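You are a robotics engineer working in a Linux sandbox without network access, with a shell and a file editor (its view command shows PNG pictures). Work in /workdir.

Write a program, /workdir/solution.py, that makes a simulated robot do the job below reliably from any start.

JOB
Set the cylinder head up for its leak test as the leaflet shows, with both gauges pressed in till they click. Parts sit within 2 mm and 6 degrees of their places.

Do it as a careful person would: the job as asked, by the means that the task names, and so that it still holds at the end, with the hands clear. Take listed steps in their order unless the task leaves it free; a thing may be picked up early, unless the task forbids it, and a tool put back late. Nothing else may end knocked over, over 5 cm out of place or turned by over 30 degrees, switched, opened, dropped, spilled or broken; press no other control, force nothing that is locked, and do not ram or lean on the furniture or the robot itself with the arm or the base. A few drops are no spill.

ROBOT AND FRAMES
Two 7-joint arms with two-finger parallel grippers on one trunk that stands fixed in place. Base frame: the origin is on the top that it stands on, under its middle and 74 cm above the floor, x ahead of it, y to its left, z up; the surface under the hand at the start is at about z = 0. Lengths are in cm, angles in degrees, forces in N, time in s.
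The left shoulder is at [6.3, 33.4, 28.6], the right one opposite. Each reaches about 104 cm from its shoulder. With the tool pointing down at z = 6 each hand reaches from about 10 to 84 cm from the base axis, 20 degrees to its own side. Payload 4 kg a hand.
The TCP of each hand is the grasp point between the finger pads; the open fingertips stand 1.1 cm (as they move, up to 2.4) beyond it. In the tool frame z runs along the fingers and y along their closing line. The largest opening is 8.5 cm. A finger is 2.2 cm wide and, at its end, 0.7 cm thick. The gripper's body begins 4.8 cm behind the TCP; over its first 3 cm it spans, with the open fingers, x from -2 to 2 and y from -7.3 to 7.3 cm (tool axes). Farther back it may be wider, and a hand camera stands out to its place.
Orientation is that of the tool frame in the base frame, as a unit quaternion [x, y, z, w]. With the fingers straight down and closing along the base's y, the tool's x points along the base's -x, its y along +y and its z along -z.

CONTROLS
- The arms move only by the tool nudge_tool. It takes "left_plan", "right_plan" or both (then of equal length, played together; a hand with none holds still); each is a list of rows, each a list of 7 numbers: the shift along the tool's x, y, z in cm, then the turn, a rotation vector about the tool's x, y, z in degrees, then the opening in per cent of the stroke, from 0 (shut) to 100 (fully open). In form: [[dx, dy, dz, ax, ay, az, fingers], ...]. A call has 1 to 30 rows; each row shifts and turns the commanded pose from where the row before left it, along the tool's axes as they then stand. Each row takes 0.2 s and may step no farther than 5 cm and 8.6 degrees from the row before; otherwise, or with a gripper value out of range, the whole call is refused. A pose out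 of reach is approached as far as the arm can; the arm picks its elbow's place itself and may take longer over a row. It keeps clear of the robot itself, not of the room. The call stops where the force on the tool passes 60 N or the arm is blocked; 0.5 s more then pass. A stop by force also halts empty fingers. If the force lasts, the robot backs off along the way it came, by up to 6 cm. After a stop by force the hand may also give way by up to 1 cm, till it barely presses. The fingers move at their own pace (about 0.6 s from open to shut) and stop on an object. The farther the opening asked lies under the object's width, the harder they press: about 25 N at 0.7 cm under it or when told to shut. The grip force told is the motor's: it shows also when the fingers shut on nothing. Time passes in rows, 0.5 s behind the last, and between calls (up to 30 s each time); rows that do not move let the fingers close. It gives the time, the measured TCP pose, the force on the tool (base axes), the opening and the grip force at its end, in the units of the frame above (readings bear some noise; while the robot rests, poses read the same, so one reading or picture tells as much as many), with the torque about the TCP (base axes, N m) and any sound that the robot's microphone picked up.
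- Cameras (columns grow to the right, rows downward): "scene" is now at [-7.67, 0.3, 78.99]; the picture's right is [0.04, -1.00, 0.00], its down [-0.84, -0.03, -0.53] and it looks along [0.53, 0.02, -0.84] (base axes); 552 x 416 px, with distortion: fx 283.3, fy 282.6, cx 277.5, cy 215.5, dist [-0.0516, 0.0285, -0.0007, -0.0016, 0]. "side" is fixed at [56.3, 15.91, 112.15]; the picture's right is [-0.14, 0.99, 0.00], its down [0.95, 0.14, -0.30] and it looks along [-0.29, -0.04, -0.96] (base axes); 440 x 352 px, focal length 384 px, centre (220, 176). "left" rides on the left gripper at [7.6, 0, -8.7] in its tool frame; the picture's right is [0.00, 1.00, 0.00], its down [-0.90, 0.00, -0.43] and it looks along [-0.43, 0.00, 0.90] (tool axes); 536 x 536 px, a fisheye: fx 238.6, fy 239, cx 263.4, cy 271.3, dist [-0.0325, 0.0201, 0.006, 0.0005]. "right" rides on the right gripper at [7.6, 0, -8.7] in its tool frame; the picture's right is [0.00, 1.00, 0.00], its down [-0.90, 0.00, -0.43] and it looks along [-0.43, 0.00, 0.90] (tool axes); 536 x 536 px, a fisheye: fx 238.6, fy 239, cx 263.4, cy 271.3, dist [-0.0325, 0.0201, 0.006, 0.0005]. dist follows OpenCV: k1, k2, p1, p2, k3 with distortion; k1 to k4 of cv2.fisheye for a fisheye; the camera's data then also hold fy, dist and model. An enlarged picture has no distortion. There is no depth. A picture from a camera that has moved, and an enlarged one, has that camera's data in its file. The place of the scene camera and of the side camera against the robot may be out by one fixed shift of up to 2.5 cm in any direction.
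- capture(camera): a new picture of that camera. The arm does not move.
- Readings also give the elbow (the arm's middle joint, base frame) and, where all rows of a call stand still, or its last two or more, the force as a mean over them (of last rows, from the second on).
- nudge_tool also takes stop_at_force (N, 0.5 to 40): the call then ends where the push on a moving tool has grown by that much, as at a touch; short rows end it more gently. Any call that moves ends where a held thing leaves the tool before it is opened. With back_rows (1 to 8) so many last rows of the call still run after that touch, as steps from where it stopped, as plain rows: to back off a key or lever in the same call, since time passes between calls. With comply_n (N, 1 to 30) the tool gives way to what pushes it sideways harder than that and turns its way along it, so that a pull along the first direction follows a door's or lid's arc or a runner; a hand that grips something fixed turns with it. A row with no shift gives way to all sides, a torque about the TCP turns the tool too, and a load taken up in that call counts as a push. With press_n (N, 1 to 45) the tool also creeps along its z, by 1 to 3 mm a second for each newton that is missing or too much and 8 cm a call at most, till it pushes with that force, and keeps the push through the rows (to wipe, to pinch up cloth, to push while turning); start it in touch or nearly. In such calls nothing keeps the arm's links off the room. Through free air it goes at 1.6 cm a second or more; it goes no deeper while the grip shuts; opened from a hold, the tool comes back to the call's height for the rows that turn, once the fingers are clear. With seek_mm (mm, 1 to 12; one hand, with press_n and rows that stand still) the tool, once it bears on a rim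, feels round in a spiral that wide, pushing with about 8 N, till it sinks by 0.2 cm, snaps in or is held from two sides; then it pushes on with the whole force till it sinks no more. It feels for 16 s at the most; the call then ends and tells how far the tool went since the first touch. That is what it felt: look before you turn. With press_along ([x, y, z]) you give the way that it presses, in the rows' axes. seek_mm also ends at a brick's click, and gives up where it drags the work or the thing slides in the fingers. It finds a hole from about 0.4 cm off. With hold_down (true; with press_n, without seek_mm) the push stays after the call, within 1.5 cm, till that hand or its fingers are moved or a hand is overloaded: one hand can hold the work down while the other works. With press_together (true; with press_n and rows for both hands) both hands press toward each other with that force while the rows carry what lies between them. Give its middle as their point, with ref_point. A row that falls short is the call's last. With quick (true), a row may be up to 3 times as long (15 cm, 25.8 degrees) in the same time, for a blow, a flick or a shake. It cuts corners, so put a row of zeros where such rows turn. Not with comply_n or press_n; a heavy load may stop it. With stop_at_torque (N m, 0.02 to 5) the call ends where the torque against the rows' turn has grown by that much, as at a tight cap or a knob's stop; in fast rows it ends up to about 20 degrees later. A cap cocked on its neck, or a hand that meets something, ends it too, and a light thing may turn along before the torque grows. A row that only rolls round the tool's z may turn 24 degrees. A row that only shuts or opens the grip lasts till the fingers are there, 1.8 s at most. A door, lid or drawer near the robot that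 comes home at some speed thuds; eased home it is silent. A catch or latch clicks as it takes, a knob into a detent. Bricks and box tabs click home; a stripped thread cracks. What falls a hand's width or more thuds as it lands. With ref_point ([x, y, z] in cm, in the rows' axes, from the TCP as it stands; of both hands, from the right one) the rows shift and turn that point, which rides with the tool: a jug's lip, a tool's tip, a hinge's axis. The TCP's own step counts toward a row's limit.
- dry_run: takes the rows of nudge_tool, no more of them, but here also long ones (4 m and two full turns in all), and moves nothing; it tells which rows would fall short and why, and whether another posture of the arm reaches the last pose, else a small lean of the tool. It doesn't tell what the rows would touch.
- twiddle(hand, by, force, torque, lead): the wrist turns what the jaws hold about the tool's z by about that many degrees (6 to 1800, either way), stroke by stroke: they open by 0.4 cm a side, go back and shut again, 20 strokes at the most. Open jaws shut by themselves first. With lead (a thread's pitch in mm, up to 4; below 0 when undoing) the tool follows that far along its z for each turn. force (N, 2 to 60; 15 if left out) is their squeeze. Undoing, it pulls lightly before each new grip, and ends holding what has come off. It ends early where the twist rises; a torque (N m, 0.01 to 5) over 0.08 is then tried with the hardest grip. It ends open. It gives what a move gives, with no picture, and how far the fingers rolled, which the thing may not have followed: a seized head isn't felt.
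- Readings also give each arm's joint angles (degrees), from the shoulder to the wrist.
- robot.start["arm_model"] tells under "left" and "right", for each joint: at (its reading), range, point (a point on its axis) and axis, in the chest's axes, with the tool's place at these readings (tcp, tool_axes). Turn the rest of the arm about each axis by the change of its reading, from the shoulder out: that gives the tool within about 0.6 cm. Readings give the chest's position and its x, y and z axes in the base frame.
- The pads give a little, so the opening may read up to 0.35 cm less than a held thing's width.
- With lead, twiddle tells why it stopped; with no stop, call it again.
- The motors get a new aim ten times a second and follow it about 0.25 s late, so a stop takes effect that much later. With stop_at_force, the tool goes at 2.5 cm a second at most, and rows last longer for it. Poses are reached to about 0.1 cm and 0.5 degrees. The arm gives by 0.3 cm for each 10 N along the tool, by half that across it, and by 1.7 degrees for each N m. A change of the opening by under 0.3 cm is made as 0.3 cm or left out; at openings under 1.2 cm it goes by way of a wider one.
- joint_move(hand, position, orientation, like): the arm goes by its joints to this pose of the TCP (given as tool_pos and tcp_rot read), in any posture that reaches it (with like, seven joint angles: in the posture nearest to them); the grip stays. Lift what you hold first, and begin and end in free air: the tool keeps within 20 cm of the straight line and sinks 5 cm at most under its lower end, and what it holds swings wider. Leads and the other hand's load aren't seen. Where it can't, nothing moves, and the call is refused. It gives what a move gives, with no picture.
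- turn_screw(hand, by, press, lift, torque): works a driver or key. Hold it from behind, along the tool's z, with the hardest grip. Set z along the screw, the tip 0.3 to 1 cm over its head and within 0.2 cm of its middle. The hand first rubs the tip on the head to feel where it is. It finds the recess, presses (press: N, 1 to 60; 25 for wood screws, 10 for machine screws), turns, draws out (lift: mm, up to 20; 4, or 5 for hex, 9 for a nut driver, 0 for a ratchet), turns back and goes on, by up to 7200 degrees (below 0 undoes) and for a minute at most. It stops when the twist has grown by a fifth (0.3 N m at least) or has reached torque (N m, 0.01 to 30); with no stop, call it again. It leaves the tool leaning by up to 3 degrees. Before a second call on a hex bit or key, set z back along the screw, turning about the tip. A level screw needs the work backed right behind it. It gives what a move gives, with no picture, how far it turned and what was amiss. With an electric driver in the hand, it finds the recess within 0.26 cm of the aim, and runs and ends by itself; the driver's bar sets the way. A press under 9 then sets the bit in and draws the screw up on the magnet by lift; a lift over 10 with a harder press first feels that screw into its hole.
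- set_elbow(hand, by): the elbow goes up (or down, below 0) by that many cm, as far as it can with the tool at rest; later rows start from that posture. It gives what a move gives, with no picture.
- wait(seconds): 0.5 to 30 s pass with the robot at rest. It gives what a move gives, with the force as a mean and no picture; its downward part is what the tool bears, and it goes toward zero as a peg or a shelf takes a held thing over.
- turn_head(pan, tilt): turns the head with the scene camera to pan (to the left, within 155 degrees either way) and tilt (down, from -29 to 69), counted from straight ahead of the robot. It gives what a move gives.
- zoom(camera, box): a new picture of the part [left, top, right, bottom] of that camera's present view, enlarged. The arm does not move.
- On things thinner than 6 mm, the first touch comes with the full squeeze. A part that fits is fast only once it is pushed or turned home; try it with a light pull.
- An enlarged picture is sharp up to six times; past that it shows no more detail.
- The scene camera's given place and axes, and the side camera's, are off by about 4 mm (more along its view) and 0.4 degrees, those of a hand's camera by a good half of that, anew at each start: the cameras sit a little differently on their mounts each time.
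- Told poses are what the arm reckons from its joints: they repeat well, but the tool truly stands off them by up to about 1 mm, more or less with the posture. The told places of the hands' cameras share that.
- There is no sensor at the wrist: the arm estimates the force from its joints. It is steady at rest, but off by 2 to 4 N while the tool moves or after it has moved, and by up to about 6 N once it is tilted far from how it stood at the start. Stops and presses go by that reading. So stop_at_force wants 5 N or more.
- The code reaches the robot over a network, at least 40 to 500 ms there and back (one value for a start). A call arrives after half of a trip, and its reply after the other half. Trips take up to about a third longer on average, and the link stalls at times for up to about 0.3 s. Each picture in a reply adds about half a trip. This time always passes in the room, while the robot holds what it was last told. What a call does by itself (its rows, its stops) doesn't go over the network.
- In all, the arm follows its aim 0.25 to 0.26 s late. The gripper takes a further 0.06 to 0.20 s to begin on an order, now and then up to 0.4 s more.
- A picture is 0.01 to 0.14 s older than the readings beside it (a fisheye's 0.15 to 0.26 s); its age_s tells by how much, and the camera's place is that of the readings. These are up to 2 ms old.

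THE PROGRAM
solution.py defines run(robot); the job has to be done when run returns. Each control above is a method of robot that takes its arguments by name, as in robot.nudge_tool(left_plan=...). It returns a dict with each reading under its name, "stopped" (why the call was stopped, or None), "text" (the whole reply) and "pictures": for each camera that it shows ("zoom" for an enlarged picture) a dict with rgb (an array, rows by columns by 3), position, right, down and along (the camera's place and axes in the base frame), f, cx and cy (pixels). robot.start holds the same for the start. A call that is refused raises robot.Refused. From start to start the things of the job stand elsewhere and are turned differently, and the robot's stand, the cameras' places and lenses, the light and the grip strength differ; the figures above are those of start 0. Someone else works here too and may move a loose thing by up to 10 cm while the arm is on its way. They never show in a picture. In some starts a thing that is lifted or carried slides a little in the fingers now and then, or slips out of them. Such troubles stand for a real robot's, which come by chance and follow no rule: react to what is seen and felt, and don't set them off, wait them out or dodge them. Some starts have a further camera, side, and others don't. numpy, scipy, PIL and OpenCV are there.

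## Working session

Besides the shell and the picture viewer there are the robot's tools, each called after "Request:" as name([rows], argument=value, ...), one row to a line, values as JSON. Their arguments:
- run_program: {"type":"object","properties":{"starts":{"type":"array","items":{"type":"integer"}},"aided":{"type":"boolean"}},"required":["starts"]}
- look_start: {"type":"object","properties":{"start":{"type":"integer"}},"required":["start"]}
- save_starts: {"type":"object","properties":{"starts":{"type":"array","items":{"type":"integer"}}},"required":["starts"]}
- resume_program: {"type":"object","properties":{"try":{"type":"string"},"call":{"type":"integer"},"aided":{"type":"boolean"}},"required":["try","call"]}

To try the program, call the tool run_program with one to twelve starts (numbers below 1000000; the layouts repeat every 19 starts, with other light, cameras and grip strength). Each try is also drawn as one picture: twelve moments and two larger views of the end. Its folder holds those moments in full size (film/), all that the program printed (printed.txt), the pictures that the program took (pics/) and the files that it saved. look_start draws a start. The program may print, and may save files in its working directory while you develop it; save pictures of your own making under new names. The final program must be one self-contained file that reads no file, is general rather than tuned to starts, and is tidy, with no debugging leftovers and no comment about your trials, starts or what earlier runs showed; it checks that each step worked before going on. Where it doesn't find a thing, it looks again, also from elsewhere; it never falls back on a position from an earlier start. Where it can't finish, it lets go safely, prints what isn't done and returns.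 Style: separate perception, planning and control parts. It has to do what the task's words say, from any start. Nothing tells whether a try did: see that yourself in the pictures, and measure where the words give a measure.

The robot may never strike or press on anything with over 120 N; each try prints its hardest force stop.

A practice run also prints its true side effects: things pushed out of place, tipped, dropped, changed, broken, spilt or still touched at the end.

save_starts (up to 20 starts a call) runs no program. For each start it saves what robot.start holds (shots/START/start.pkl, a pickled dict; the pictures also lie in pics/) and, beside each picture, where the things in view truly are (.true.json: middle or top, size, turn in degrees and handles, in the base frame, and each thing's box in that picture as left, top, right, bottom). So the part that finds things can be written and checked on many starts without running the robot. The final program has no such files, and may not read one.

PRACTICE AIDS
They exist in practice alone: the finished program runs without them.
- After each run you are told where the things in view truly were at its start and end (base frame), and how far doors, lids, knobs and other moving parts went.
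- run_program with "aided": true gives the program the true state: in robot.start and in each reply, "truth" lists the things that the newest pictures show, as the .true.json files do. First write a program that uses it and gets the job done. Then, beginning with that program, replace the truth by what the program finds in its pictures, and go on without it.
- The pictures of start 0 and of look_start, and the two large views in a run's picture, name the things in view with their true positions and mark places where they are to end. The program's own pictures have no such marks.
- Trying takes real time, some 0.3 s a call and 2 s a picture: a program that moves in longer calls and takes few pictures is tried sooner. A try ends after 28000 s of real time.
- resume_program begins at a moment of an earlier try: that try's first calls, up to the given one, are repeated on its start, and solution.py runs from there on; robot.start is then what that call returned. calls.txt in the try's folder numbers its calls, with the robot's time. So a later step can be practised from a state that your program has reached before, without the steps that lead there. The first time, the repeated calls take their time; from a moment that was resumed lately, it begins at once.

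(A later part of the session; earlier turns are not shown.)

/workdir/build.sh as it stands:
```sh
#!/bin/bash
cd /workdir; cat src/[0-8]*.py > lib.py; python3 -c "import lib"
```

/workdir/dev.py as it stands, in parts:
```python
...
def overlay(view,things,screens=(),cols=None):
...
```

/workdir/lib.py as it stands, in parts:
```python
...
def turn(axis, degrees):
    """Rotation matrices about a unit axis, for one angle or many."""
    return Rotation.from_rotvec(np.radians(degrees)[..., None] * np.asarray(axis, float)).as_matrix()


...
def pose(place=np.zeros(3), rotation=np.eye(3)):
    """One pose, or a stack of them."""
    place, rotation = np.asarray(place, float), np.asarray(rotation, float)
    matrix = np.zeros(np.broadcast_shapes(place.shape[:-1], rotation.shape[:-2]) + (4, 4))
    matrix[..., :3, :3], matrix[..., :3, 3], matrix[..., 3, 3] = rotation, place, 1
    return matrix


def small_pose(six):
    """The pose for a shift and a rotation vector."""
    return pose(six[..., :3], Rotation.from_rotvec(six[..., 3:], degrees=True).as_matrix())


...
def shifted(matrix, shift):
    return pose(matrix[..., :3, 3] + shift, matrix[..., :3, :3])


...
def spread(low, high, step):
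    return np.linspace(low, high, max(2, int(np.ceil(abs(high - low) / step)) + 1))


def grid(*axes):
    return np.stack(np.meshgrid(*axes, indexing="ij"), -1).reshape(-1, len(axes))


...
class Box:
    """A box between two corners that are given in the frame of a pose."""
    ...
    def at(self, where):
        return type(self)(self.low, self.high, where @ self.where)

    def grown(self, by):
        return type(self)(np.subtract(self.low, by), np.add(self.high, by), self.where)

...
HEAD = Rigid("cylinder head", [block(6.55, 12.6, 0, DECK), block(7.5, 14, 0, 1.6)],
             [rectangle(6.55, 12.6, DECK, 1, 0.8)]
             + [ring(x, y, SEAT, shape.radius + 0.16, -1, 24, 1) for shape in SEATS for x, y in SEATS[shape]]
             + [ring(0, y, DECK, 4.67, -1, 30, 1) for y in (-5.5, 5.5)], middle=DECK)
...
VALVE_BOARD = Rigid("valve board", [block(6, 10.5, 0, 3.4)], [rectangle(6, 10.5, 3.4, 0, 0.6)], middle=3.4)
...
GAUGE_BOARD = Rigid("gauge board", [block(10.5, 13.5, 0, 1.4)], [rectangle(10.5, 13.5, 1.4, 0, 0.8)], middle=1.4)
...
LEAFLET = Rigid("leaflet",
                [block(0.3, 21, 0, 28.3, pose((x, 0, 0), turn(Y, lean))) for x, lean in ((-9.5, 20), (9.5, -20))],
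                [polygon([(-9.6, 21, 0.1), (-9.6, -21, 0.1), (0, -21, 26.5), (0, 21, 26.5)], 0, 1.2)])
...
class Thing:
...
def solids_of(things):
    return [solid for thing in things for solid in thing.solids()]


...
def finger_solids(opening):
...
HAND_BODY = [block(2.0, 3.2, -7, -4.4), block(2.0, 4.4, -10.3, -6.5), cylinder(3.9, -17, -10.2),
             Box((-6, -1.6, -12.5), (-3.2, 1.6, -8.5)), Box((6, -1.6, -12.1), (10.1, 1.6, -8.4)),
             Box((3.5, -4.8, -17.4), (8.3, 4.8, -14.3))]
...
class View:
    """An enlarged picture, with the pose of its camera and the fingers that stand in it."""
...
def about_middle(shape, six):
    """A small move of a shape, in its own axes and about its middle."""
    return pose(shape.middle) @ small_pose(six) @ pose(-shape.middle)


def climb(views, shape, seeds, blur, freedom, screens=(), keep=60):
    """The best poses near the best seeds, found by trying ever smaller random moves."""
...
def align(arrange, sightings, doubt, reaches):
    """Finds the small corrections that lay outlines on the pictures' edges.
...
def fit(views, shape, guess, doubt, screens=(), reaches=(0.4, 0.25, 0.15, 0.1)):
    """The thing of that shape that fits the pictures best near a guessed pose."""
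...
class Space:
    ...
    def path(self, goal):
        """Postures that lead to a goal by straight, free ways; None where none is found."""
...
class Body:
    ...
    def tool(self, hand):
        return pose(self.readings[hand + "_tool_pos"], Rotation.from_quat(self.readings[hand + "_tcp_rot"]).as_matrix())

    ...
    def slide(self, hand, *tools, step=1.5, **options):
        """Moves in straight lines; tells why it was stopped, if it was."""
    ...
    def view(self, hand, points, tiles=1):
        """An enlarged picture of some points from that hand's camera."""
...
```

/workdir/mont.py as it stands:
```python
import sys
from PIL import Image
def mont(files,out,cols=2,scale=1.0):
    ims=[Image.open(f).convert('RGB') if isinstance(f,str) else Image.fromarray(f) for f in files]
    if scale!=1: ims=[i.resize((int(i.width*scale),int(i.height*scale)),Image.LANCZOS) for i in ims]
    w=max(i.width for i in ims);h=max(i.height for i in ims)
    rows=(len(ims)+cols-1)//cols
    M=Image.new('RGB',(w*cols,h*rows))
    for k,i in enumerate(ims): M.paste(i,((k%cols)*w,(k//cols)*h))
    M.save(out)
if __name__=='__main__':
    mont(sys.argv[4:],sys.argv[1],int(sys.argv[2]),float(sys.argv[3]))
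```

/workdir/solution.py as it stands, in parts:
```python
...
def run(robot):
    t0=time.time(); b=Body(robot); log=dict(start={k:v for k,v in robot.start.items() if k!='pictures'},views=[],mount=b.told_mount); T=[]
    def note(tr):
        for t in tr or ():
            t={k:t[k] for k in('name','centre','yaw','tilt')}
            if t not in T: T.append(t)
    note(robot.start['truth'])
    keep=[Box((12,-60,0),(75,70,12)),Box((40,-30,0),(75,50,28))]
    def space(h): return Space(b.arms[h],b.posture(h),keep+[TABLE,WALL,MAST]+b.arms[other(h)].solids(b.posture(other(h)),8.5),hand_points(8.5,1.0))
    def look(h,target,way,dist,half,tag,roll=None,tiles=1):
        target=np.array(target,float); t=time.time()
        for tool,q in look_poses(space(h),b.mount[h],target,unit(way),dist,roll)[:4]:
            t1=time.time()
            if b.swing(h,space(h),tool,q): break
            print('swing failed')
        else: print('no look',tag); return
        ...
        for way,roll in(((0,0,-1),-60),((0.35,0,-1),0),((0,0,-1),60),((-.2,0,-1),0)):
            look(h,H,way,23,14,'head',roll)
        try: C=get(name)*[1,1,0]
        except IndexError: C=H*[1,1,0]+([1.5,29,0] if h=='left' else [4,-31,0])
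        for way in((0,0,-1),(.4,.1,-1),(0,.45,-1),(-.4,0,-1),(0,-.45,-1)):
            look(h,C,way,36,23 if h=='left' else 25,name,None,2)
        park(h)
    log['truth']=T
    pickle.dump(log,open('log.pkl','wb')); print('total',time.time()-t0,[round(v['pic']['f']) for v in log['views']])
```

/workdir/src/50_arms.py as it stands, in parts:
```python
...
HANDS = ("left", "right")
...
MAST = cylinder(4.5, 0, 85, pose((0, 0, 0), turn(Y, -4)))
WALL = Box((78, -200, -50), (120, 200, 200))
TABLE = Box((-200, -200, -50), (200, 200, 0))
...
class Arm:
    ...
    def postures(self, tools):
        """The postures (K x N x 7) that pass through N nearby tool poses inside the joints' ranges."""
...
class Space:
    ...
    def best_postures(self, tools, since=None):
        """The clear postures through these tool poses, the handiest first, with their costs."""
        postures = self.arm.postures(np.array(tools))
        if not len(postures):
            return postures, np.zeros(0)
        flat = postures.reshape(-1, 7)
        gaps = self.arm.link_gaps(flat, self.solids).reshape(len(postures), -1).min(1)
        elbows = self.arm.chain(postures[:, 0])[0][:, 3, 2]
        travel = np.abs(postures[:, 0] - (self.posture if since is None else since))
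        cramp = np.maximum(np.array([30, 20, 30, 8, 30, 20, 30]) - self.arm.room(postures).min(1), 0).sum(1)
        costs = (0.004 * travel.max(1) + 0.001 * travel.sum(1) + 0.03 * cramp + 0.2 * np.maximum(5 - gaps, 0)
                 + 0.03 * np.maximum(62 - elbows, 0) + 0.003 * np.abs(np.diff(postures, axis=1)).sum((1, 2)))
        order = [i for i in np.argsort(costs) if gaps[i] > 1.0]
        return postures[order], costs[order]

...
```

View /workdir/tmp/a.png

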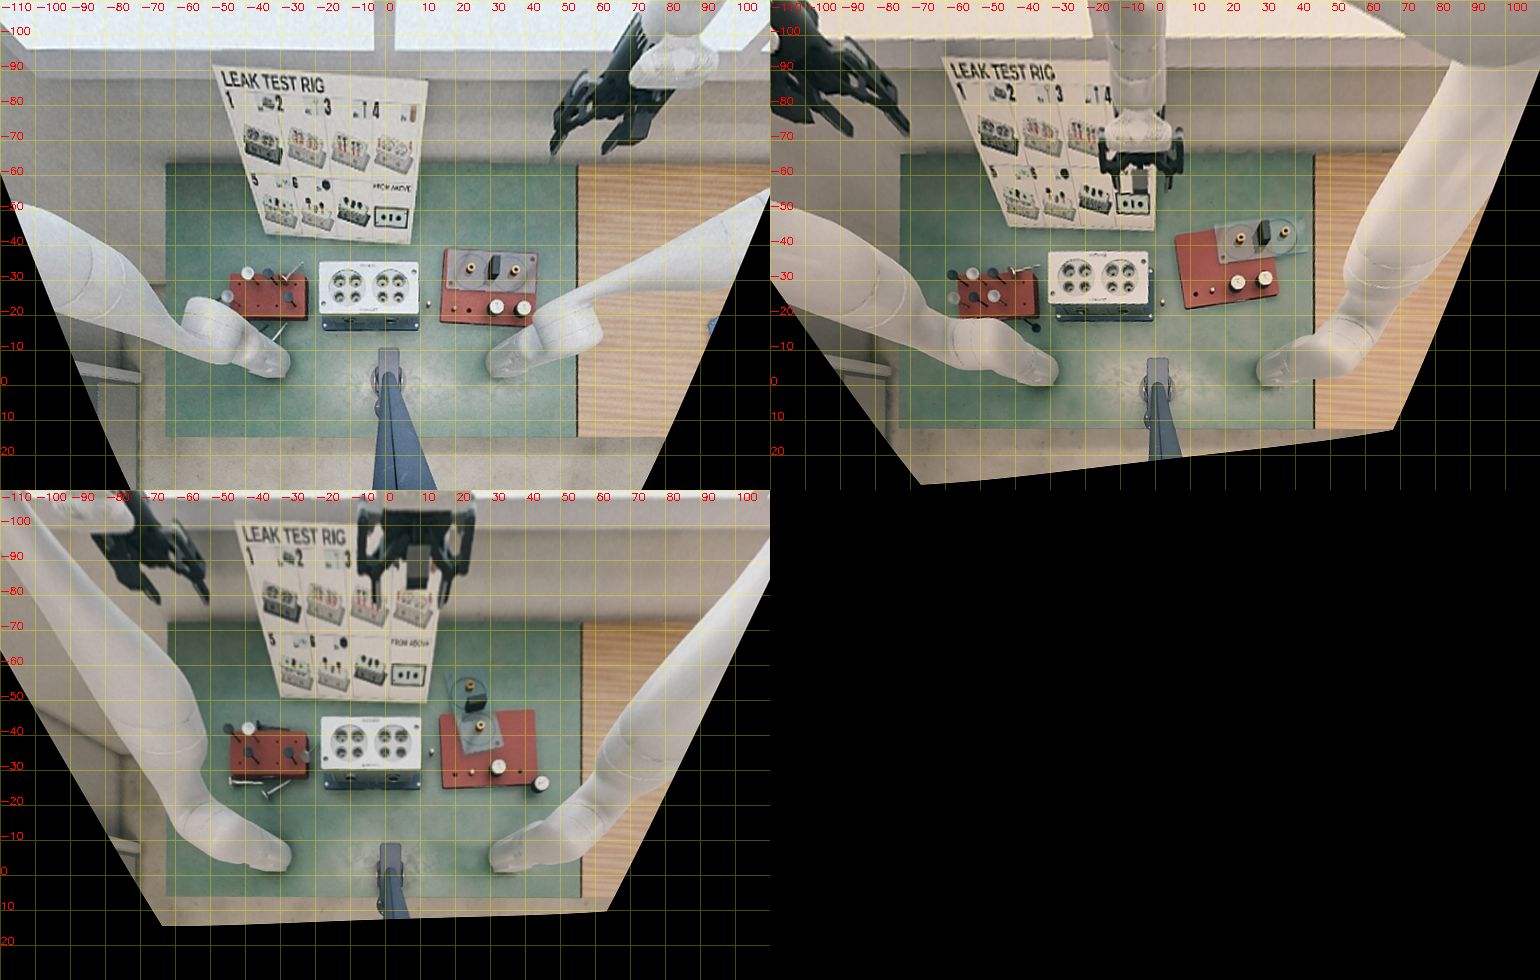

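View /workdir/tmp/b.png

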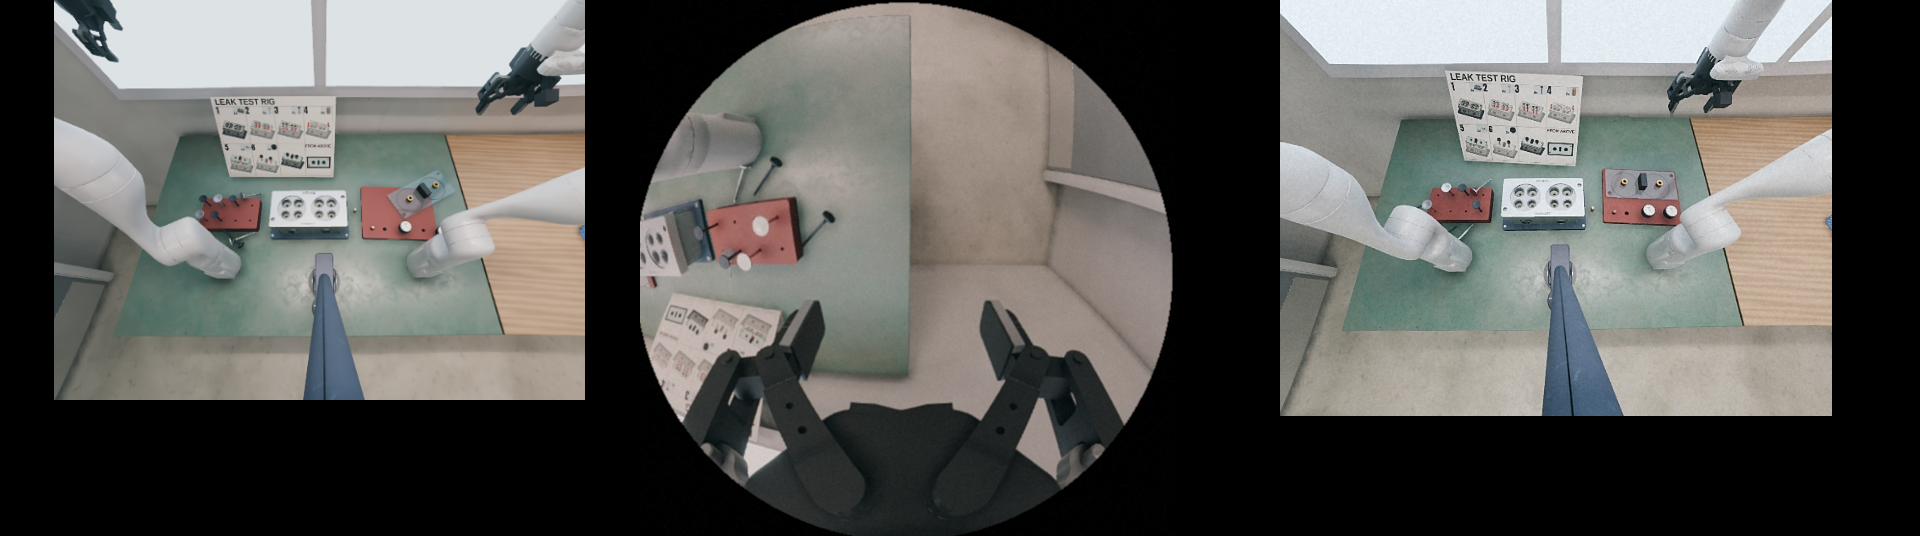

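```bash
cd /workdir && python3 - <<'E'
p='src/50_arms.py'; s=open(p).read()
s=s.replace("WALL = Box((78, -200, -50), (120, 200, 200))","WALL = Box((60, -200, -50), (120, 200, 200))")
s=s.replace('''        costs = (0.004 * travel.max(1)''','''        twist = np.maximum(np.abs(postures[:, 0, [0, 2, 4]]) - 70, 0).sum(1)
        costs = (0.015 * twist + 0.004 * travel.max(1)''')
open(p,'w').write(s)
s=open('solution.py').read()
s=s.replace("keep=[Box((12,-60,0),(75,70,12)),Box((40,-30,0),(75,50,28))]","""keep=[Box((20,-60,0),(75,70,28))]
    for h in HANDS: b.slide(h,shifted(b.tool(h),max(0.1,38-b.tool(h)[2,3])*Z),step=3)""")
s=s.replace(",[round(v['pic']['f']) for v in log['views']]",",len(log['views'])")
open('solution.py','w').write(s)
E
./build.sh
```

```text
(no output)
```

Request:
run_program(starts=[0,1,2,4,6,11,13,14,16,17,18], aided=true)

```text
start 0: the program ran to its end; ended at 140 s after 91 calls; force stops 0; side effects: none; picture: runs/010_start0/film.png
truly, at the start (base frame, cm): intake valve middle [26.7, 40.7, 0.9], turned -180.0 degrees; intake valve middle [37.0, 36.6, 4.8], turned -90.0 degrees; intake valve middle [25.3, 32.0, 0.9], turned -135.0 degrees; intake valve middle [35.4, 21.7, 2.5], turned -110.0 degrees; exhaust valve middle [37.0, 41.8, 4.8], turned -90.0 degrees; exhaust valve middle [31.0, 36.6, 4.8], turned -90.0 degrees; exhaust valve middle [42.5, 33.4, 0.8], turned 175.0 degrees; exhaust valve middle [31.0, 26.2, 4.8], turned -90.0 degrees; deck dowel middle [29.1, -22.8, 1.7], turned -45.0 degrees; deck dowel middle [35.1, -11.7, 1.3], turned 124.0 degrees; test plate middle [47.0, -23.4, 3.6], turned -168.0 degrees; vacuum gauge middle [29.4, -29.4, 2.7], turned -87.0 degrees; vacuum gauge middle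 [25.2, -41.3, 2.3], turned -4.0 degrees; valve board middle [34.0, 34.0, 1.7], turned -90.0 degrees; test head middle [32.5, 5.0, 5.3], turned -90.0 degrees; leak test leaflet middle [60.3, 10.2, 13.3], turned -92.0 degrees
truly, at the end (base frame, cm): intake valve middle [26.7, 40.7, 0.9], turned -180.0 degrees; intake valve middle [37.0, 36.6, 4.8], turned -90.0 degrees; intake valve middle [25.3, 32.0, 0.9], turned -135.0 degrees; intake valve middle [35.4, 21.7, 2.5], turned -110.0 degrees; exhaust valve middle [37.0, 41.8, 4.8], turned -90.0 degrees; exhaust valve middle [31.0, 36.6, 4.8], turned -90.0 degrees; exhaust valve middle [42.5, 33.4, 0.8], turned 175.0 degrees; exhaust valve middle [31.0, 26.2, 4.8], turned -90.0 degrees; deck dowel middle [29.1, -22.8, 1.7], turned -45.0 degrees; deck dowel middle [35.1, -11.7, 1.3], turned 124.0 degrees; test plate middle [47.0, -23.4, 3.6], turned -168.0 degrees; vacuum gauge middle [29.4, -29.4, 2.7], turned -87.0 degrees; vacuum gauge middle [25.2, -41.3, 2.3], turned -4.0 degrees; valve board middle [34.0, 34.0, 1.7], turned -90.0 degrees; gauge board middle [36.3, -28.0, 0.7], turned -87.0 degrees
total 99.76675152778625 21

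start 1: the program ran to its end; ended at 142 s after 91 calls; force stops 0; side effects: none; picture: runs/010_start1/film.png
truly, at the start (base frame, cm): intake valve middle [23.0, 52.4, 4.8], turned -87.0 degrees; intake valve middle [29.2, 47.5, 4.8], turned -87.0 degrees; intake valve middle [23.5, 42.0, 4.8], turned -87.0 degrees; intake valve middle [33.9, 36.9, 2.6], turned 174.0 degrees; exhaust valve middle [28.9, 52.7, 4.8], turned -87.0 degrees; exhaust valve middle [23.2, 47.2, 4.8], turned -87.0 degrees; exhaust valve middle [29.5, 42.3, 4.8], turned -87.0 degrees; exhaust valve middle [18.1, 35.0, 4.4], turned 55.0 degrees; deck dowel middle [24.9, -1.6, 1.3], turned 161.0 degrees; deck dowel middle [28.0, -15.4, 1.7], turned -81.0 degrees; test plate middle [42.8, -29.1, 3.7], turned -82.0 degrees; vacuum gauge middle [29.0, -21.8, 2.7], turned -81.0 degrees; vacuum gauge middle [30.2, -29.2, 2.7], turned -81.0 degrees; test head middle [27.5, 15.0, 5.3], turned -90.0 degrees; leak test leaflet middle [56.3, 21.5, 13.3], turned -92.0 degrees; gauge board middle [35.8, -19.8, 0.7], turned -81.0 degrees
truly, at the end (base frame, cm): intake valve middle [23.0, 52.4, 4.8], turned -87.0 degrees; intake valve middle [29.2, 47.5, 4.8], turned -87.0 degrees; intake valve middle [23.5, 42.0, 4.8], turned -87.0 degrees; intake valve middle [33.9, 36.9, 2.6], turned 174.0 degrees; exhaust valve middle [28.9, 52.7, 4.8], turned -87.0 degrees; exhaust valve middle [23.2, 47.2, 4.8], turned -87.0 degrees; exhaust valve middle [29.5, 42.3, 4.8], turned -87.0 degrees; exhaust valve middle [18.1, 35.0, 4.4], turned 55.0 degrees; deck dowel middle [24.9, -1.6, 1.3], turned 161.0 degrees; deck dowel middle [28.0, -15.4, 1.7], turned -81.0 degrees; test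 plate middle [42.8, -29.1, 3.7], turned -82.0 degrees; vacuum gauge middle [29.0, -21.8, 2.7], turned -81.0 degrees; vacuum gauge middle [30.2, -29.2, 2.7], turned -81.0 degrees; valve board middle [26.4, 44.8, 1.7], turned -87.0 degrees; leak test leaflet middle [56.3, 21.5, 13.3], turned -92.0 degrees; gauge board middle [35.8, -19.8, 0.7], turned -81.0 degrees
total 100.18007850646973 21

start 2: the program ran to its end; ended at 139 s after 91 calls; force stops 0; side effects: none; picture: runs/010_start2/film.png
truly, at the start (base frame, cm): intake valve middle [22.9, 49.6, 3.4], turned 6.0 degrees; intake valve middle [30.6, 39.5, 4.8], turned -103.0 degrees; intake valve middle [23.6, 35.8, 4.8], turned -103.0 degrees; intake valve middle [28.2, 29.4, 4.8], turned -103.0 degrees; exhaust valve middle [31.2, 50.6, 0.8], turned -143.0 degrees; exhaust valve middle [24.8, 40.9, 4.8], turned -103.0 degrees; exhaust valve middle [29.4, 34.5, 4.8], turned -103.0 degrees; exhaust valve middle [22.4, 30.8, 4.8], turned -103.0 degrees; deck dowel middle [19.6, -36.4, 1.3], turned 30.0 degrees; deck dowel middle [43.2, -17.6, 1.3], turned -166.0 degrees; test plate middle [35.1, -19.7, 3.7], turned -89.0 degrees; vacuum gauge middle [24.1, -20.8, 2.7], turned -89.0 degrees; vacuum gauge middle [24.2, -28.3, 2.7], turned -89.0 degrees; test head middle [27.5, 10.0, 5.3], turned -90.0 degrees; gauge board middle [31.1, -19.7, 0.7], turned -89.0 degrees; leak test leaflet middle [56.5, 20.2, 13.3], turned -89.0 degrees
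truly, at the end (base frame, cm): intake valve middle [22.9, 49.6, 3.4], turned 6.0 degrees; intake valve middle [30.6, 39.5, 4.8], turned -103.0 degrees; intake valve middle [23.6, 35.8, 4.8], turned -103.0 degrees; intake valve middle [28.2, 29.4, 4.8], turned -103.0 degrees; exhaust valve middle [31.2, 50.6, 0.8], turned -143.0 degrees; exhaust valve middle [24.8, 40.9, 4.8], turned -103.0 degrees; exhaust valve middle [29.4, 34.5, 4.8], turned -103.0 degrees; exhaust valve middle [22.4, 30.8, 4.8], turned -103.0 degrees; deck dowel middle [19.6, -36.4, 1.3], turned 30.0 degrees; deck dowel middle [43.2, -17.6, 1.3], turned -166.0 degrees; test plate middle [35.1, -19.7, 3.7], turned -89.0 degrees; vacuum gauge middle [24.1, -20.8, 2.7], turned -89.0 degrees; vacuum gauge middle [24.2, -28.3, 2.7], turned -89.0 degrees; valve board middle [27.1, 37.7, 1.7], turned -103.0 degrees; leak test leaflet middle [56.5, 20.2, 13.3], turned -89.0 degrees; gauge board middle [31.1, -19.7, 0.7], turned -89.0 degrees
total 95.47535562515259 21

start 4: the program ran to its end; ended at 123 s after 89 calls; force stops 0; side effects: none; picture: runs/010_start4/film.png
truly, at the start (base frame, cm): intake valve middle [20.2, 35.3, 0.9], turned 179.0 degrees; intake valve middle [30.6, 31.4, 4.8], turned -95.0 degrees; intake valve middle [24.2, 26.7, 4.8], turned -95.0 degrees; intake valve middle [29.7, 21.0, 4.8], turned -95.0 degrees; exhaust valve middle [31.1, 36.5, 4.8], turned -95.0 degrees; exhaust valve middle [24.6, 31.9, 4.8], turned -95.0 degrees; exhaust valve middle [30.2, 26.2, 4.8], turned -95.0 degrees; exhaust valve middle [19.3, 19.9, 0.8], turned 27.0 degrees; deck dowel middle [21.9, -23.9, 1.7], turned -88.0 degrees; deck dowel middle [22.1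, -28.4, 1.7], turned -88.0 degrees; test plate middle [41.2, -34.5, 3.5], turned 103.0 degrees; vacuum gauge middle [22.2, -34.9, 2.7], turned -88.0 degrees; vacuum gauge middle [22.4, -42.4, 2.7], turned -88.0 degrees; leak test leaflet middle [55.0, 7.4, 13.3], turned -94.0 degrees; valve board middle [27.4, 29.0, 1.7], turned -95.0 degrees; test head middle [27.5, 0.0, 5.3], turned -90.0 degrees
truly, at the end (base frame, cm): intake valve middle [20.2, 35.3, 0.9], turned 179.0 degrees; intake valve middle [30.6, 31.4, 4.8], turned -95.0 degrees; intake valve middle [24.2, 26.7, 4.8], turned -95.0 degrees; intake valve middle [29.7, 21.0, 4.8], turned -95.0 degrees; exhaust valve middle [31.1, 36.5, 4.8], turned -95.0 degrees; exhaust valve middle [24.6, 31.9, 4.8], turned -95.0 degrees; exhaust valve middle [30.2, 26.2, 4.8], turned -95.0 degrees; exhaust valve middle [19.3, 19.9, 0.8], turned 27.0 degrees; deck dowel middle [21.9, -23.9, 1.7], turned -88.0 degrees; deck dowel middle [22.1, -28.4, 1.7], turned -88.0 degrees; test plate middle [41.2, -34.5, 3.5], turned 103.0 degrees; vacuum gauge middle [22.2, -34.9, 2.7], turned -88.0 degrees; vacuum gauge middle [22.4, -42.4, 2.7], turned -88.0 degrees; gauge board middle [29.2, -33.7, 0.7], turned -88.0 degrees; valve board middle [27.4, 29.0, 1.7], turned -95.0 degrees
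total 85.31773328781128 21

start 6: the program ran to its end; ended at 133 s after 91 calls; force stops 0; side effects: none; picture: runs/010_start6/film.png
truly, at the start (base frame, cm): intake valve middle [27.2, 49.2, 4.8], turned -101.0 degrees; intake valve middle [37.3, 43.8, 2.5], turned -73.0 degrees; intake valve middle [25.2, 39.0, 4.8], turned -101.0 degrees; intake valve middle [30.6, 28.8, 3.1], turned -16.0 degrees; exhaust valve middle [37.3, 49.3, 0.8], turned -158.0 degrees; exhaust valve middle [26.2, 44.1, 4.8], turned -101.0 degrees; exhaust valve middle [34.3, 37.4, 4.4], turned 29.0 degrees; exhaust valve middle [24.2, 33.8, 4.8], turned -101.0 degrees; deck dowel middle [32.1, -36.3, 1.3], turned -93.0 degrees; deck dowel middle [34.8, -6.5, 1.3], turned -177.0 degrees; test plate middle [35.5, -21.5, 3.7], turned -90.0 degrees; vacuum gauge middle [24.5, -22.5, 2.7], turned -90.0 degrees; vacuum gauge middle [19.9, -33.5, 2.3], turned -127.0 degrees; test head middle [27.5, 10.0, 5.3], turned -90.0 degrees; leak test leaflet middle [55.5, 20.5, 13.3], turned -85.0 degrees; valve board middle [28.6, 40.9, 1.7], turned -101.0 degrees
truly, at the end (base frame, cm): intake valve middle [27.2, 49.2, 4.8], turned -101.0 degrees; intake valve middle [37.3, 43.8, 2.5], turned -73.0 degrees; intake valve middle [25.2, 39.0, 4.8], turned -101.0 degrees; intake valve middle [30.6, 28.8, 3.1], turned -16.0 degrees; exhaust valve middle [37.3, 49.3, 0.8], turned -158.0 degrees; exhaust valve middle [26.2, 44.1, 4.8], turned -101.0 degrees; exhaust valve middle [34.3, 37.4, 4.4], turned 29.0 degrees; exhaust valve middle [24.2, 33.8, 4.8], turned -101.0 degrees; deck dowel middle [32.1, -36.3, 1.3], turned -93.0 degrees; deck dowel middle [34.8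, -6.5, 1.3], turned -177.0 degrees; test plate middle [35.5, -21.5, 3.7], turned -90.0 degrees; vacuum gauge middle [24.5, -22.5, 2.7], turned -90.0 degrees; vacuum gauge middle [19.9, -33.5, 2.3], turned -127.0 degrees; valve board middle [28.6, 40.9, 1.7], turned -101.0 degrees; leak test leaflet middle [55.5, 20.5, 13.3], turned -85.0 degrees; gauge board middle [31.5, -21.5, 0.7], turned -90.0 degrees
total 99.00768113136292 21

start 11: the program ran to its end; ended at 149 s after 91 calls; force stops 0; side effects: none; picture: runs/010_start11/film.png
truly, at the start (base frame, cm): intake valve middle [21.0, 41.8, 4.8], turned -90.0 degrees; intake valve middle [27.0, 36.6, 4.8], turned -90.0 degrees; intake valve middle [15.7, 28.9, 0.9], turned 26.0 degrees; intake valve middle [31.8, 26.8, 2.6], turned -141.0 degrees; exhaust valve middle [27.0, 41.8, 4.8], turned -90.0 degrees; exhaust valve middle [21.0, 36.6, 4.8], turned -90.0 degrees; exhaust valve middle [27.0, 31.4, 4.8], turned -90.0 degrees; exhaust valve middle [15.0, 32.1, 2.1], turned 140.0 degrees; deck dowel middle [18.4, -17.4, 1.7], turned -92.0 degrees; deck dowel middle [25.6, -11.6, 1.3], turned 55.0 degrees; test plate middle [32.4, -37.7, 3.7], turned -62.0 degrees; vacuum gauge middle [17.9, -28.3, 2.7], turned -92.0 degrees; vacuum gauge middle [16.2, -41.4, 2.3], turned 136.0 degrees; test head middle [22.5, 5.0, 5.3], turned -90.0 degrees; leak test leaflet middle [50.7, 16.8, 13.3], turned -91.0 degrees; gauge board middle [25.0, -27.6, 0.7], turned -92.0 degrees
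truly, at the end (base frame, cm): intake valve middle [21.0, 41.8, 4.8], turned -90.0 degrees; intake valve middle [27.0, 36.6, 4.8], turned -90.0 degrees; intake valve middle [15.7, 28.9, 0.9], turned 26.0 degrees; intake valve middle [31.8, 26.8, 2.6], turned -141.0 degrees; exhaust valve middle [27.0, 41.8, 4.8], turned -90.0 degrees; exhaust valve middle [21.0, 36.6, 4.8], turned -90.0 degrees; exhaust valve middle [27.0, 31.4, 4.8], turned -90.0 degrees; exhaust valve middle [15.0, 32.1, 2.1], turned 140.0 degrees; deck dowel middle [18.4, -17.4, 1.7], turned -92.0 degrees; deck dowel middle [25.6, -11.6, 1.3], turned 55.0 degrees; test plate middle [32.4, -37.7, 3.7], turned -62.0 degrees; vacuum gauge middle [17.9, -28.3, 2.7], turned -92.0 degrees; vacuum gauge middle [16.2, -41.4, 2.3], turned 136.0 degrees; valve board middle [24.0, 34.0, 1.7], turned -90.0 degrees; leak test leaflet middle [50.7, 16.8, 13.3], turned -91.0 degrees; gauge board middle [25.0, -27.6, 0.7], turned -92.0 degrees
total 97.1078462600708 21

start 13: the program ran to its end; ended at 123 s after 89 calls; force stops 0; side effects: none; picture: runs/010_start13/film.png
truly, at the start (base frame, cm): intake valve middle [22.4, 36.7, 4.8], turned -90.0 degrees; intake valve middle [28.4, 31.5, 4.8], turned -90.0 degrees; intake valve middle [22.4, 26.3, 4.8], turned -90.0 degrees; intake valve middle [29.0, 17.5, 0.9], turned 92.0 degrees; exhaust valve middle [41.5, 37.1, 0.8], turned -93.0 degrees; exhaust valve middle [22.4, 31.5, 4.8], turned -90.0 degrees; exhaust valve middle [28.4, 26.3, 4.8], turned -90.0 degrees; exhaust valve middle [22.4, 21.1, 4.8], turned -90.0 degrees; deck dowel middle [19.8, -38.7, 1.3], turned 149.0 degrees; deck dowel middle [43.4, -30.5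, 1.3], turned -36.0 degrees; test plate middle [35.5, -31.5, 3.7], turned -90.0 degrees; vacuum gauge middle [24.5, -32.5, 2.7], turned -90.0 degrees; vacuum gauge middle [24.5, -40.0, 2.7], turned -90.0 degrees; leak test leaflet middle [55.2, 7.2, 13.3], turned -91.0 degrees; test head middle [27.5, 0.0, 5.3], turned -90.0 degrees; gauge board middle [31.5, -31.5, 0.7], turned -90.0 degrees
truly, at the end (base frame, cm): intake valve middle [22.4, 36.7, 4.8], turned -90.0 degrees; intake valve middle [28.4, 31.5, 4.8], turned -90.0 degrees; intake valve middle [22.4, 26.3, 4.8], turned -90.0 degrees; intake valve middle [29.0, 17.5, 0.9], turned 92.0 degrees; exhaust valve middle [41.5, 37.1, 0.8], turned -93.0 degrees; exhaust valve middle [22.4, 31.5, 4.8], turned -90.0 degrees; exhaust valve middle [28.4, 26.3, 4.8], turned -90.0 degrees; exhaust valve middle [22.4, 21.1, 4.8], turned -90.0 degrees; deck dowel middle [19.8, -38.7, 1.3], turned 149.0 degrees; deck dowel middle [43.4, -30.5, 1.3], turned -36.0 degrees; test plate middle [35.5, -31.5, 3.7], turned -90.0 degrees; vacuum gauge middle [24.5, -32.5, 2.7], turned -90.0 degrees; vacuum gauge middle [24.5, -40.0, 2.7], turned -90.0 degrees; gauge board middle [31.5, -31.5, 0.7], turned -90.0 degrees; valve board middle [25.4, 28.9, 1.7], turned -90.0 degrees
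total 85.2598078250885 21

start 14: the program ran to its end; ended at 126 s after 90 calls; force stops 0; side effects: none; picture: runs/010_start14/film.png
truly, at the start (base frame, cm): intake valve middle [33.4, 41.2, 4.8], turned -96.0 degrees; intake valve middle [38.8, 35.4, 4.8], turned -96.0 degrees; intake valve middle [32.3, 30.8, 4.8], turned -96.0 degrees; intake valve middle [42.5, 24.8, 2.6], turned -20.0 degrees; exhaust valve middle [39.4, 40.5, 4.8], turned -96.0 degrees; exhaust valve middle [32.9, 36.0, 4.8], turned -96.0 degrees; exhaust valve middle [38.3, 30.2, 4.8], turned -96.0 degrees; exhaust valve middle [31.8, 25.6, 4.8], turned -96.0 degrees; deck dowel middle [47.8, -11.8, 1.3], turned 24.0 degrees; deck dowel middle [29.6, -22.8, 1.7], turned -109.0 degrees; test plate middle [44.7, -35.0, 3.6], turned -153.0 degrees; vacuum gauge middle [27.5, -29.0, 2.7], turned -109.0 degrees; vacuum gauge middle [25.1, -36.1, 2.7], turned -109.0 degrees; valve board middle [35.6, 33.1, 1.7], turned -96.0 degrees; test head middle [32.5, 5.0, 5.3], turned -90.0 degrees; leak test leaflet middle [61.2, 3.7, 13.3], turned -92.0 degrees
truly, at the end (base frame, cm): intake valve middle [33.4, 41.2, 4.8], turned -96.0 degrees; intake valve middle [38.8, 35.4, 4.8], turned -96.0 degrees; intake valve middle [32.3, 30.8, 4.8], turned -96.0 degrees; intake valve middle [42.5, 24.8, 2.6], turned -20.0 degrees; exhaust valve middle [39.4, 40.5, 4.8], turned -96.0 degrees; exhaust valve middle [32.9, 36.0, 4.8], turned -96.0 degrees; exhaust valve middle [38.3, 30.2, 4.8], turned -96.0 degrees; exhaust valve middle [31.8, 25.6, 4.8], turned -96.0 degrees; deck dowel middle [47.8, -11.8, 1.3], turned 24.0 degrees; deck dowel middle [29.6, -22.8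, 1.7], turned -109.0 degrees; test plate middle [44.7, -35.0, 3.6], turned -153.0 degrees; vacuum gauge middle [27.5, -29.0, 2.7], turned -109.0 degrees; vacuum gauge middle [25.1, -36.1, 2.7], turned -109.0 degrees; valve board middle [35.6, 33.1, 1.7], turned -96.0 degrees; gauge board middle [34.5, -30.3, 0.7], turned -109.0 degrees
total 94.50300145149231 21

start 16: the program ran to its end; ended at 102 s after 90 calls; force stops 0; side effects: none; picture: runs/010_start16/film.png
truly, at the start (base frame, cm): intake valve middle [31.2, 41.3, 4.8], turned -85.0 degrees; intake valve middle [41.2, 37.9, 3.4], turned 57.0 degrees; intake valve middle [32.1, 30.9, 4.8], turned -85.0 degrees; intake valve middle [42.2, 25.9, 0.9], turned 5.0 degrees; exhaust valve middle [37.2, 41.8, 4.8], turned -85.0 degrees; exhaust valve middle [31.7, 36.1, 4.8], turned -85.0 degrees; exhaust valve middle [38.1, 31.4, 4.8], turned -85.0 degrees; exhaust valve middle [32.5, 25.8, 4.8], turned -85.0 degrees; deck dowel middle [48.4, -13.2, 1.3], turned 102.0 degrees; deck dowel middle [34.9, -41.4, 1.3], turned -107.0 degrees; test plate middle [48.1, -28.7, 3.6], turned 11.0 degrees; vacuum gauge middle [29.5, -27.5, 2.7], turned -90.0 degrees; vacuum gauge middle [24.7, -35.5, 2.3], turned -156.0 degrees; test head middle [32.5, 5.0, 5.3], turned -90.0 degrees; gauge board middle [36.5, -26.5, 0.7], turned -90.0 degrees; valve board middle [34.9, 33.8, 1.7], turned -85.0 degrees
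truly, at the end (base frame, cm): intake valve middle [31.2, 41.3, 4.8], turned -85.0 degrees; intake valve middle [41.2, 37.9, 3.4], turned 57.0 degrees; intake valve middle [32.1, 30.9, 4.8], turned -85.0 degrees; intake valve middle [42.2, 25.9, 0.9], turned 5.0 degrees; exhaust valve middle [37.2, 41.8, 4.8], turned -85.0 degrees; exhaust valve middle [31.7, 36.1, 4.8], turned -85.0 degrees; exhaust valve middle [38.1, 31.4, 4.8], turned -85.0 degrees; exhaust valve middle [32.5, 25.8, 4.8], turned -85.0 degrees; deck dowel middle [48.4, -13.2, 1.3], turned 102.0 degrees; deck dowel middle [34.9, -41.4, 1.3], turned -107.0 degrees; test plate middle [48.1, -28.7, 3.6], turned 11.0 degrees; vacuum gauge middle [29.5, -27.5, 2.7], turned -90.0 degrees; vacuum gauge middle [24.7, -35.5, 2.3], turned -156.0 degrees; valve board middle [34.9, 33.8, 1.7], turned -85.0 degrees; gauge board middle [36.5, -26.5, 0.7], turned -90.0 degrees
total 81.49388933181763 21

start 17: the program ran to its end; ended at 104 s after 90 calls; force stops 0; side effects: none; picture: runs/010_start17/film.png
truly, at the start (base frame, cm): intake valve middle [21.0, 41.8, 4.8], turned -90.0 degrees; intake valve middle [27.0, 36.6, 4.8], turned -90.0 degrees; intake valve middle [21.0, 31.4, 4.8], turned -90.0 degrees; intake valve middle [30.0, 22.9, 0.9], turned 150.0 degrees; exhaust valve middle [24.2, 47.7, 0.8], turned -142.0 degrees; exhaust valve middle [21.0, 36.6, 4.8], turned -90.0 degrees; exhaust valve middle [16.5, 26.3, 0.8], turned 11.0 degrees; exhaust valve middle [21.0, 26.2, 4.8], turned -90.0 degrees; deck dowel middle [17.8, -11.7, 1.3], turned -2.0 degrees; deck dowel middle [24.9, -41.1, 1.3], turned 164.0 degrees; test plate middle [36.7, -23.3, 3.7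], turned -167.0 degrees; vacuum gauge middle [19.5, -27.5, 2.7], turned -90.0 degrees; vacuum gauge middle [17.4, -40.5, 2.3], turned 169.0 degrees; leak test leaflet middle [50.0, 12.2, 13.3], turned -87.0 degrees; gauge board middle [26.5, -26.5, 0.7], turned -90.0 degrees; test head middle [22.5, 5.0, 5.3], turned -90.0 degrees
truly, at the end (base frame, cm): intake valve middle [21.0, 41.8, 4.8], turned -90.0 degrees; intake valve middle [27.0, 36.6, 4.8], turned -90.0 degrees; intake valve middle [21.0, 31.4, 4.8], turned -90.0 degrees; intake valve middle [30.0, 22.9, 0.9], turned 150.0 degrees; exhaust valve middle [24.2, 47.7, 0.8], turned -142.0 degrees; exhaust valve middle [21.0, 36.6, 4.8], turned -90.0 degrees; exhaust valve middle [16.5, 26.3, 0.8], turned 11.0 degrees; exhaust valve middle [21.0, 26.2, 4.8], turned -90.0 degrees; deck dowel middle [17.8, -11.7, 1.3], turned -2.0 degrees; deck dowel middle [24.9, -41.1, 1.3], turned 164.0 degrees; test plate middle [36.7, -23.3, 3.7], turned -167.0 degrees; vacuum gauge middle [19.5, -27.5, 2.7], turned -90.0 degrees; vacuum gauge middle [17.4, -40.5, 2.3], turned 169.0 degrees; valve board middle [24.0, 34.0, 1.7], turned -90.0 degrees; gauge board middle [26.5, -26.5, 0.7], turned -90.0 degrees
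total 91.42297172546387 21

start 18: the program ran to its end; ended at 105 s after 90 calls; force stops 0; side effects: none; picture: runs/010_start18/film.png
truly, at the start (base frame, cm): intake valve middle [31.0, 41.8, 4.8], turned -90.0 degrees; intake valve middle [37.0, 36.6, 4.8], turned -90.0 degrees; intake valve middle [31.0, 31.4, 4.8], turned -90.0 degrees; intake valve middle [33.0, 23.3, 4.4], turned -14.0 degrees; exhaust valve middle [41.4, 39.7, 0.8], turned -180.0 degrees; exhaust valve middle [31.0, 36.6, 4.8], turned -90.0 degrees; exhaust valve middle [40.8, 32.8, 3.4], turned -144.0 degrees; exhaust valve middle [27.0, 24.7, 0.8], turned -168.0 degrees; deck dowel middle [29.6, -15.8, 1.7], turned -91.0 degrees; deck dowel middle [29.5, -20.3, 1.7], turned -91.0 degrees; test plate middle [48.4, -32.0, 3.5], turned -27.0 degrees; vacuum gauge middle [29.4, -26.8, 2.7], turned -91.0 degrees; vacuum gauge middle [25.3, -40.2, 2.3], turned 126.0 degrees; test head middle [32.5, 5.0, 5.3], turned -90.0 degrees; valve board middle [34.0, 34.0, 1.7], turned -90.0 degrees; leak test leaflet middle [61.8, 14.0, 13.3], turned -92.0 degrees
truly, at the end (base frame, cm): intake valve middle [31.0, 41.8, 4.8], turned -90.0 degrees; intake valve middle [37.0, 36.6, 4.8], turned -90.0 degrees; intake valve middle [31.0, 31.4, 4.8], turned -90.0 degrees; intake valve middle [33.0, 23.3, 4.4], turned -14.0 degrees; exhaust valve middle [41.4, 39.7, 0.8], turned -180.0 degrees; exhaust valve middle [31.0, 36.6, 4.8], turned -90.0 degrees; exhaust valve middle [40.8, 32.8, 3.4], turned -144.0 degrees; exhaust valve middle [27.0, 24.7, 0.8], turned -168.0 degrees; deck dowel middle [29.6, -15.8, 1.7], turned -91.0 degrees; deck dowel middle [29.5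, -20.3, 1.7], turned -91.0 degrees; test plate middle [48.4, -32.0, 3.5], turned -27.0 degrees; vacuum gauge middle [29.4, -26.8, 2.7], turned -91.0 degrees; vacuum gauge middle [25.3, -40.2, 2.3], turned 126.0 degrees; valve board middle [34.0, 34.0, 1.7], turned -90.0 degrees; gauge board middle [36.4, -26.0, 0.7], turned -91.0 degrees
total 89.00786542892456 21
```

```bash
cd /workdir && cat > data.py <<'E'
import pickle,glob,os,time
from lib import *
from dev import overlay, ortho
from mont import mont
NAME={'intake valve':'intake valve','exhaust valve':'exhaust valve','dowel':'deck dowel','gauge':'vacuum gauge','cylinder head':'test head','test plate':'test plate','valve board':'valve board','gauge board':'gauge board','leaflet':'leak test leaflet'}
def load(s):
    f=sorted(f for f in glob.glob(f'/workdir/runs/0*_start{s}/log.pkl') if '008'<=os.path.basename(os.path.dirname(f))[:3]<='010')[-1]
    return pickle.load(open(f,'rb'))
def views(L,tag,hand=None,mount=None):
    mount=mount or L['mount']; out=[]
    for v in L['views']:
        if v['tag'].startswith(tag) and hand in(None,v['hand']):
            w=View(v['pic'],v['tool']@mount[v['hand']],[s.grown(0.06).at(v['tool']) for s in finger_solids(v['opening'])+HAND_BODY[:1]]); w.tool=v['tool']; w.hand=v['hand']; out.append(w)
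    return out
def truth(L,shape): return [t for t in L['truth'] if t['name']==NAME[shape.name]]
def yaw(t): return np.degrees(np.arctan2(t.pose[1,0],t.pose[0,0]))
E
cat > src/40_finding.py <<'E'

# =============================================================================
# Perception: finding the things of the job
# =============================================================================

FLAT = np.array([1, 1, 0, 0, 0, 1.0])       # the ways in which a thing that stands on the bench is free


def flat_poses(low, high, step, yaws, z=0.0):
    x, y, yaw = grid(spread(low[0], high[0], step), spread(low[1], high[1], step), yaws).T
    return pose(np.stack([x, y, z + 0 * x], 1), turn(Z, yaw))


def find_fixture(views, shape, low, high, screens=()):
    """The best fit of a large thing that stands flat on the bench between two corners."""
    yaws = np.arange(-30, 31, 6) if shape is LEAFLET else np.arange(-90, 90, 7.5)
    poses = climb(views, shape, flat_poses(low, high, 1.5, yaws), 0.8, FLAT * (1, 1, 0, 0, 0, 4), screens, keep=20)[:3]
    if shape is HEAD:
        poses = np.concatenate([poses, poses @ pose(rotation=turn(Z, 180))])
    found = [fit(views, shape, guess, (1, 1, 0.3, 0.1, 0.1, 3), screens, (0.8, 0.5, 0.3, 0.2)) for guess in poses]
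    return max(found, key=lambda thing: thing.score)


def calibrate(views, head):
    """The correction of a hand camera's mount, and the head, from views of the head in different poses."""
    def arrange(x):
        return [(view.camera @ small_pose(x[:6]), head.pose @ about_middle(HEAD, x[6:])) for view in views]

    doubt = np.array([0.2, 0.2, 0.2, 0.3, 0.3, 0.3, 0.5, 0.5, 0.03, 0.05, 0.05, 1.0])
    x = align(arrange, [(view, HEAD, ()) for view in views], doubt, (0.6, 0.4, 0.3, 0.2, 0.1, 0.06))
    return small_pose(x[:6]), Thing(HEAD, arrange(x)[0][1])
E
./build.sh; cat > tmp/t2.py <<'E'
import sys; sys.path.insert(0,'/workdir')
from data import *
R={}
for s in map(int,sys.argv[1:]):
    L=load(s); V=views(L,'over'); t0=time.time(); out=[]; F={}
    for shape,lo,hi in((HEAD,(15,-15),(45,30)),(VALVE_BOARD,(10,10),(50,60)),(GAUGE_BOARD,(10,-50),(50,0)),(LEAFLET,(40,-15),(75,40))):
        t=find_fixture(V,shape,lo,hi,solids_of(F.values())[:1]); F[shape]=t
        tr=truth(L,shape)[0]
        out.append('%s %.2f %s %.1f'%(shape.name[:5],t.score,(t.pose[:2,3]-tr['centre'][:2]).round(2),(yaw(t)-tr['yaw']-90+180)%360-180))
    t1=time.time(); M={}
    for h in HANDS:
        fix,H=calibrate(views(L,'head',h),F[HEAD]); M[h]=L['mount'][h]@fix
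        out.append('| %s %s %.2f'%(h[0],(H.pose[:3,3]-np.array(truth(L,HEAD)[0]['centre'])*[1,1,0]).round(2),yaw(H)))
    print(s,*out,'t %.1f %.1f'%(t1-t0,time.time()-t1))
    pickle.dump(dict(mount=M,fix={k.name:v.pose for k,v in F.items()},head=H.pose),open(f'tmp/fix{s}.pkl','wb'))
E
export OMP_NUM_THREADS=1; python3 tmp/t2.py 0 1 2 12
```

```text
0 cylin 0.84 [-0.2  -0.02] 0.0 valve 0.94 [-0.24 -0.1 ] 0.1 gauge 0.63 [0.12 0.34] 1.4 leafl 0.68 [-0.06 -0.03] 1.1 | l [ 0.05 -0.03 -0.03] -0.06 | r [ 0.04 -0.03 -0.04] -0.05 t 3.6 0.1
1 cylin 0.99 [ 0.22 -0.3 ] 0.2 valve 0.93 [  2.15 -32.21] -2.5 gauge 0.71 [-0.08  0.06] -0.2 leafl 0.65 [0.21 0.11] 0.7 | l [-0.07 -0.04 -0.21] 0.19 | r [ 0.05 -0.08 -0.21] 0.08 t 3.4 0.1
2 cylin 0.98 [ 0.05 -0.18] 0.1 valve 0.92 [-0.03 -0.2 ] -0.2 gauge 0.97 [ 0.11 -0.12] -0.3 leafl 0.74 [13.49 12.87] 0.7 | l [0.12 0.08 0.09] 0.15 | r [ 0.12 -0.07  0.08] -0.12 t 3.5 0.1
12 cylin 0.94 [-0.29 -0.18] 0.0 valve 0.90 [-0.36 -0.18] -0.2 gauge 0.85 [-0.05 -0.36] -0.1 leafl 0.50 [ 22.59 -29.62] 5.1 | l [ 0.05 -0.06 -0.12] 0.07 | r [ 0.05 -0.01 -0.13] -0.13 t 3.2 0.1
```

```bash
cd /workdir && cat > tmp/t3.py <<'E'
import sys; sys.path.insert(0,'/workdir')
from data import *
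ims=[]
for s in (2,12):
    L=load(s); M=pickle.load(open(f'tmp/fix{s}.pkl','rb'))['mount']; V=views(L,'over',None,M)
    T=[]
    for sh in (LEAFLET,VALVE_BOARD,GAUGE_BOARD,HEAD):
        tr=truth(L,sh)[0]; T.append(Thing(sh,pose([*tr['centre'][:2],0],turn(Z,tr['yaw']+90))))
    ims+=[overlay(v,T) for v in V]
mont(ims,'tmp/a.png',3,.62)
E
python3 tmp/t3.py
```

```text
(no output)
```

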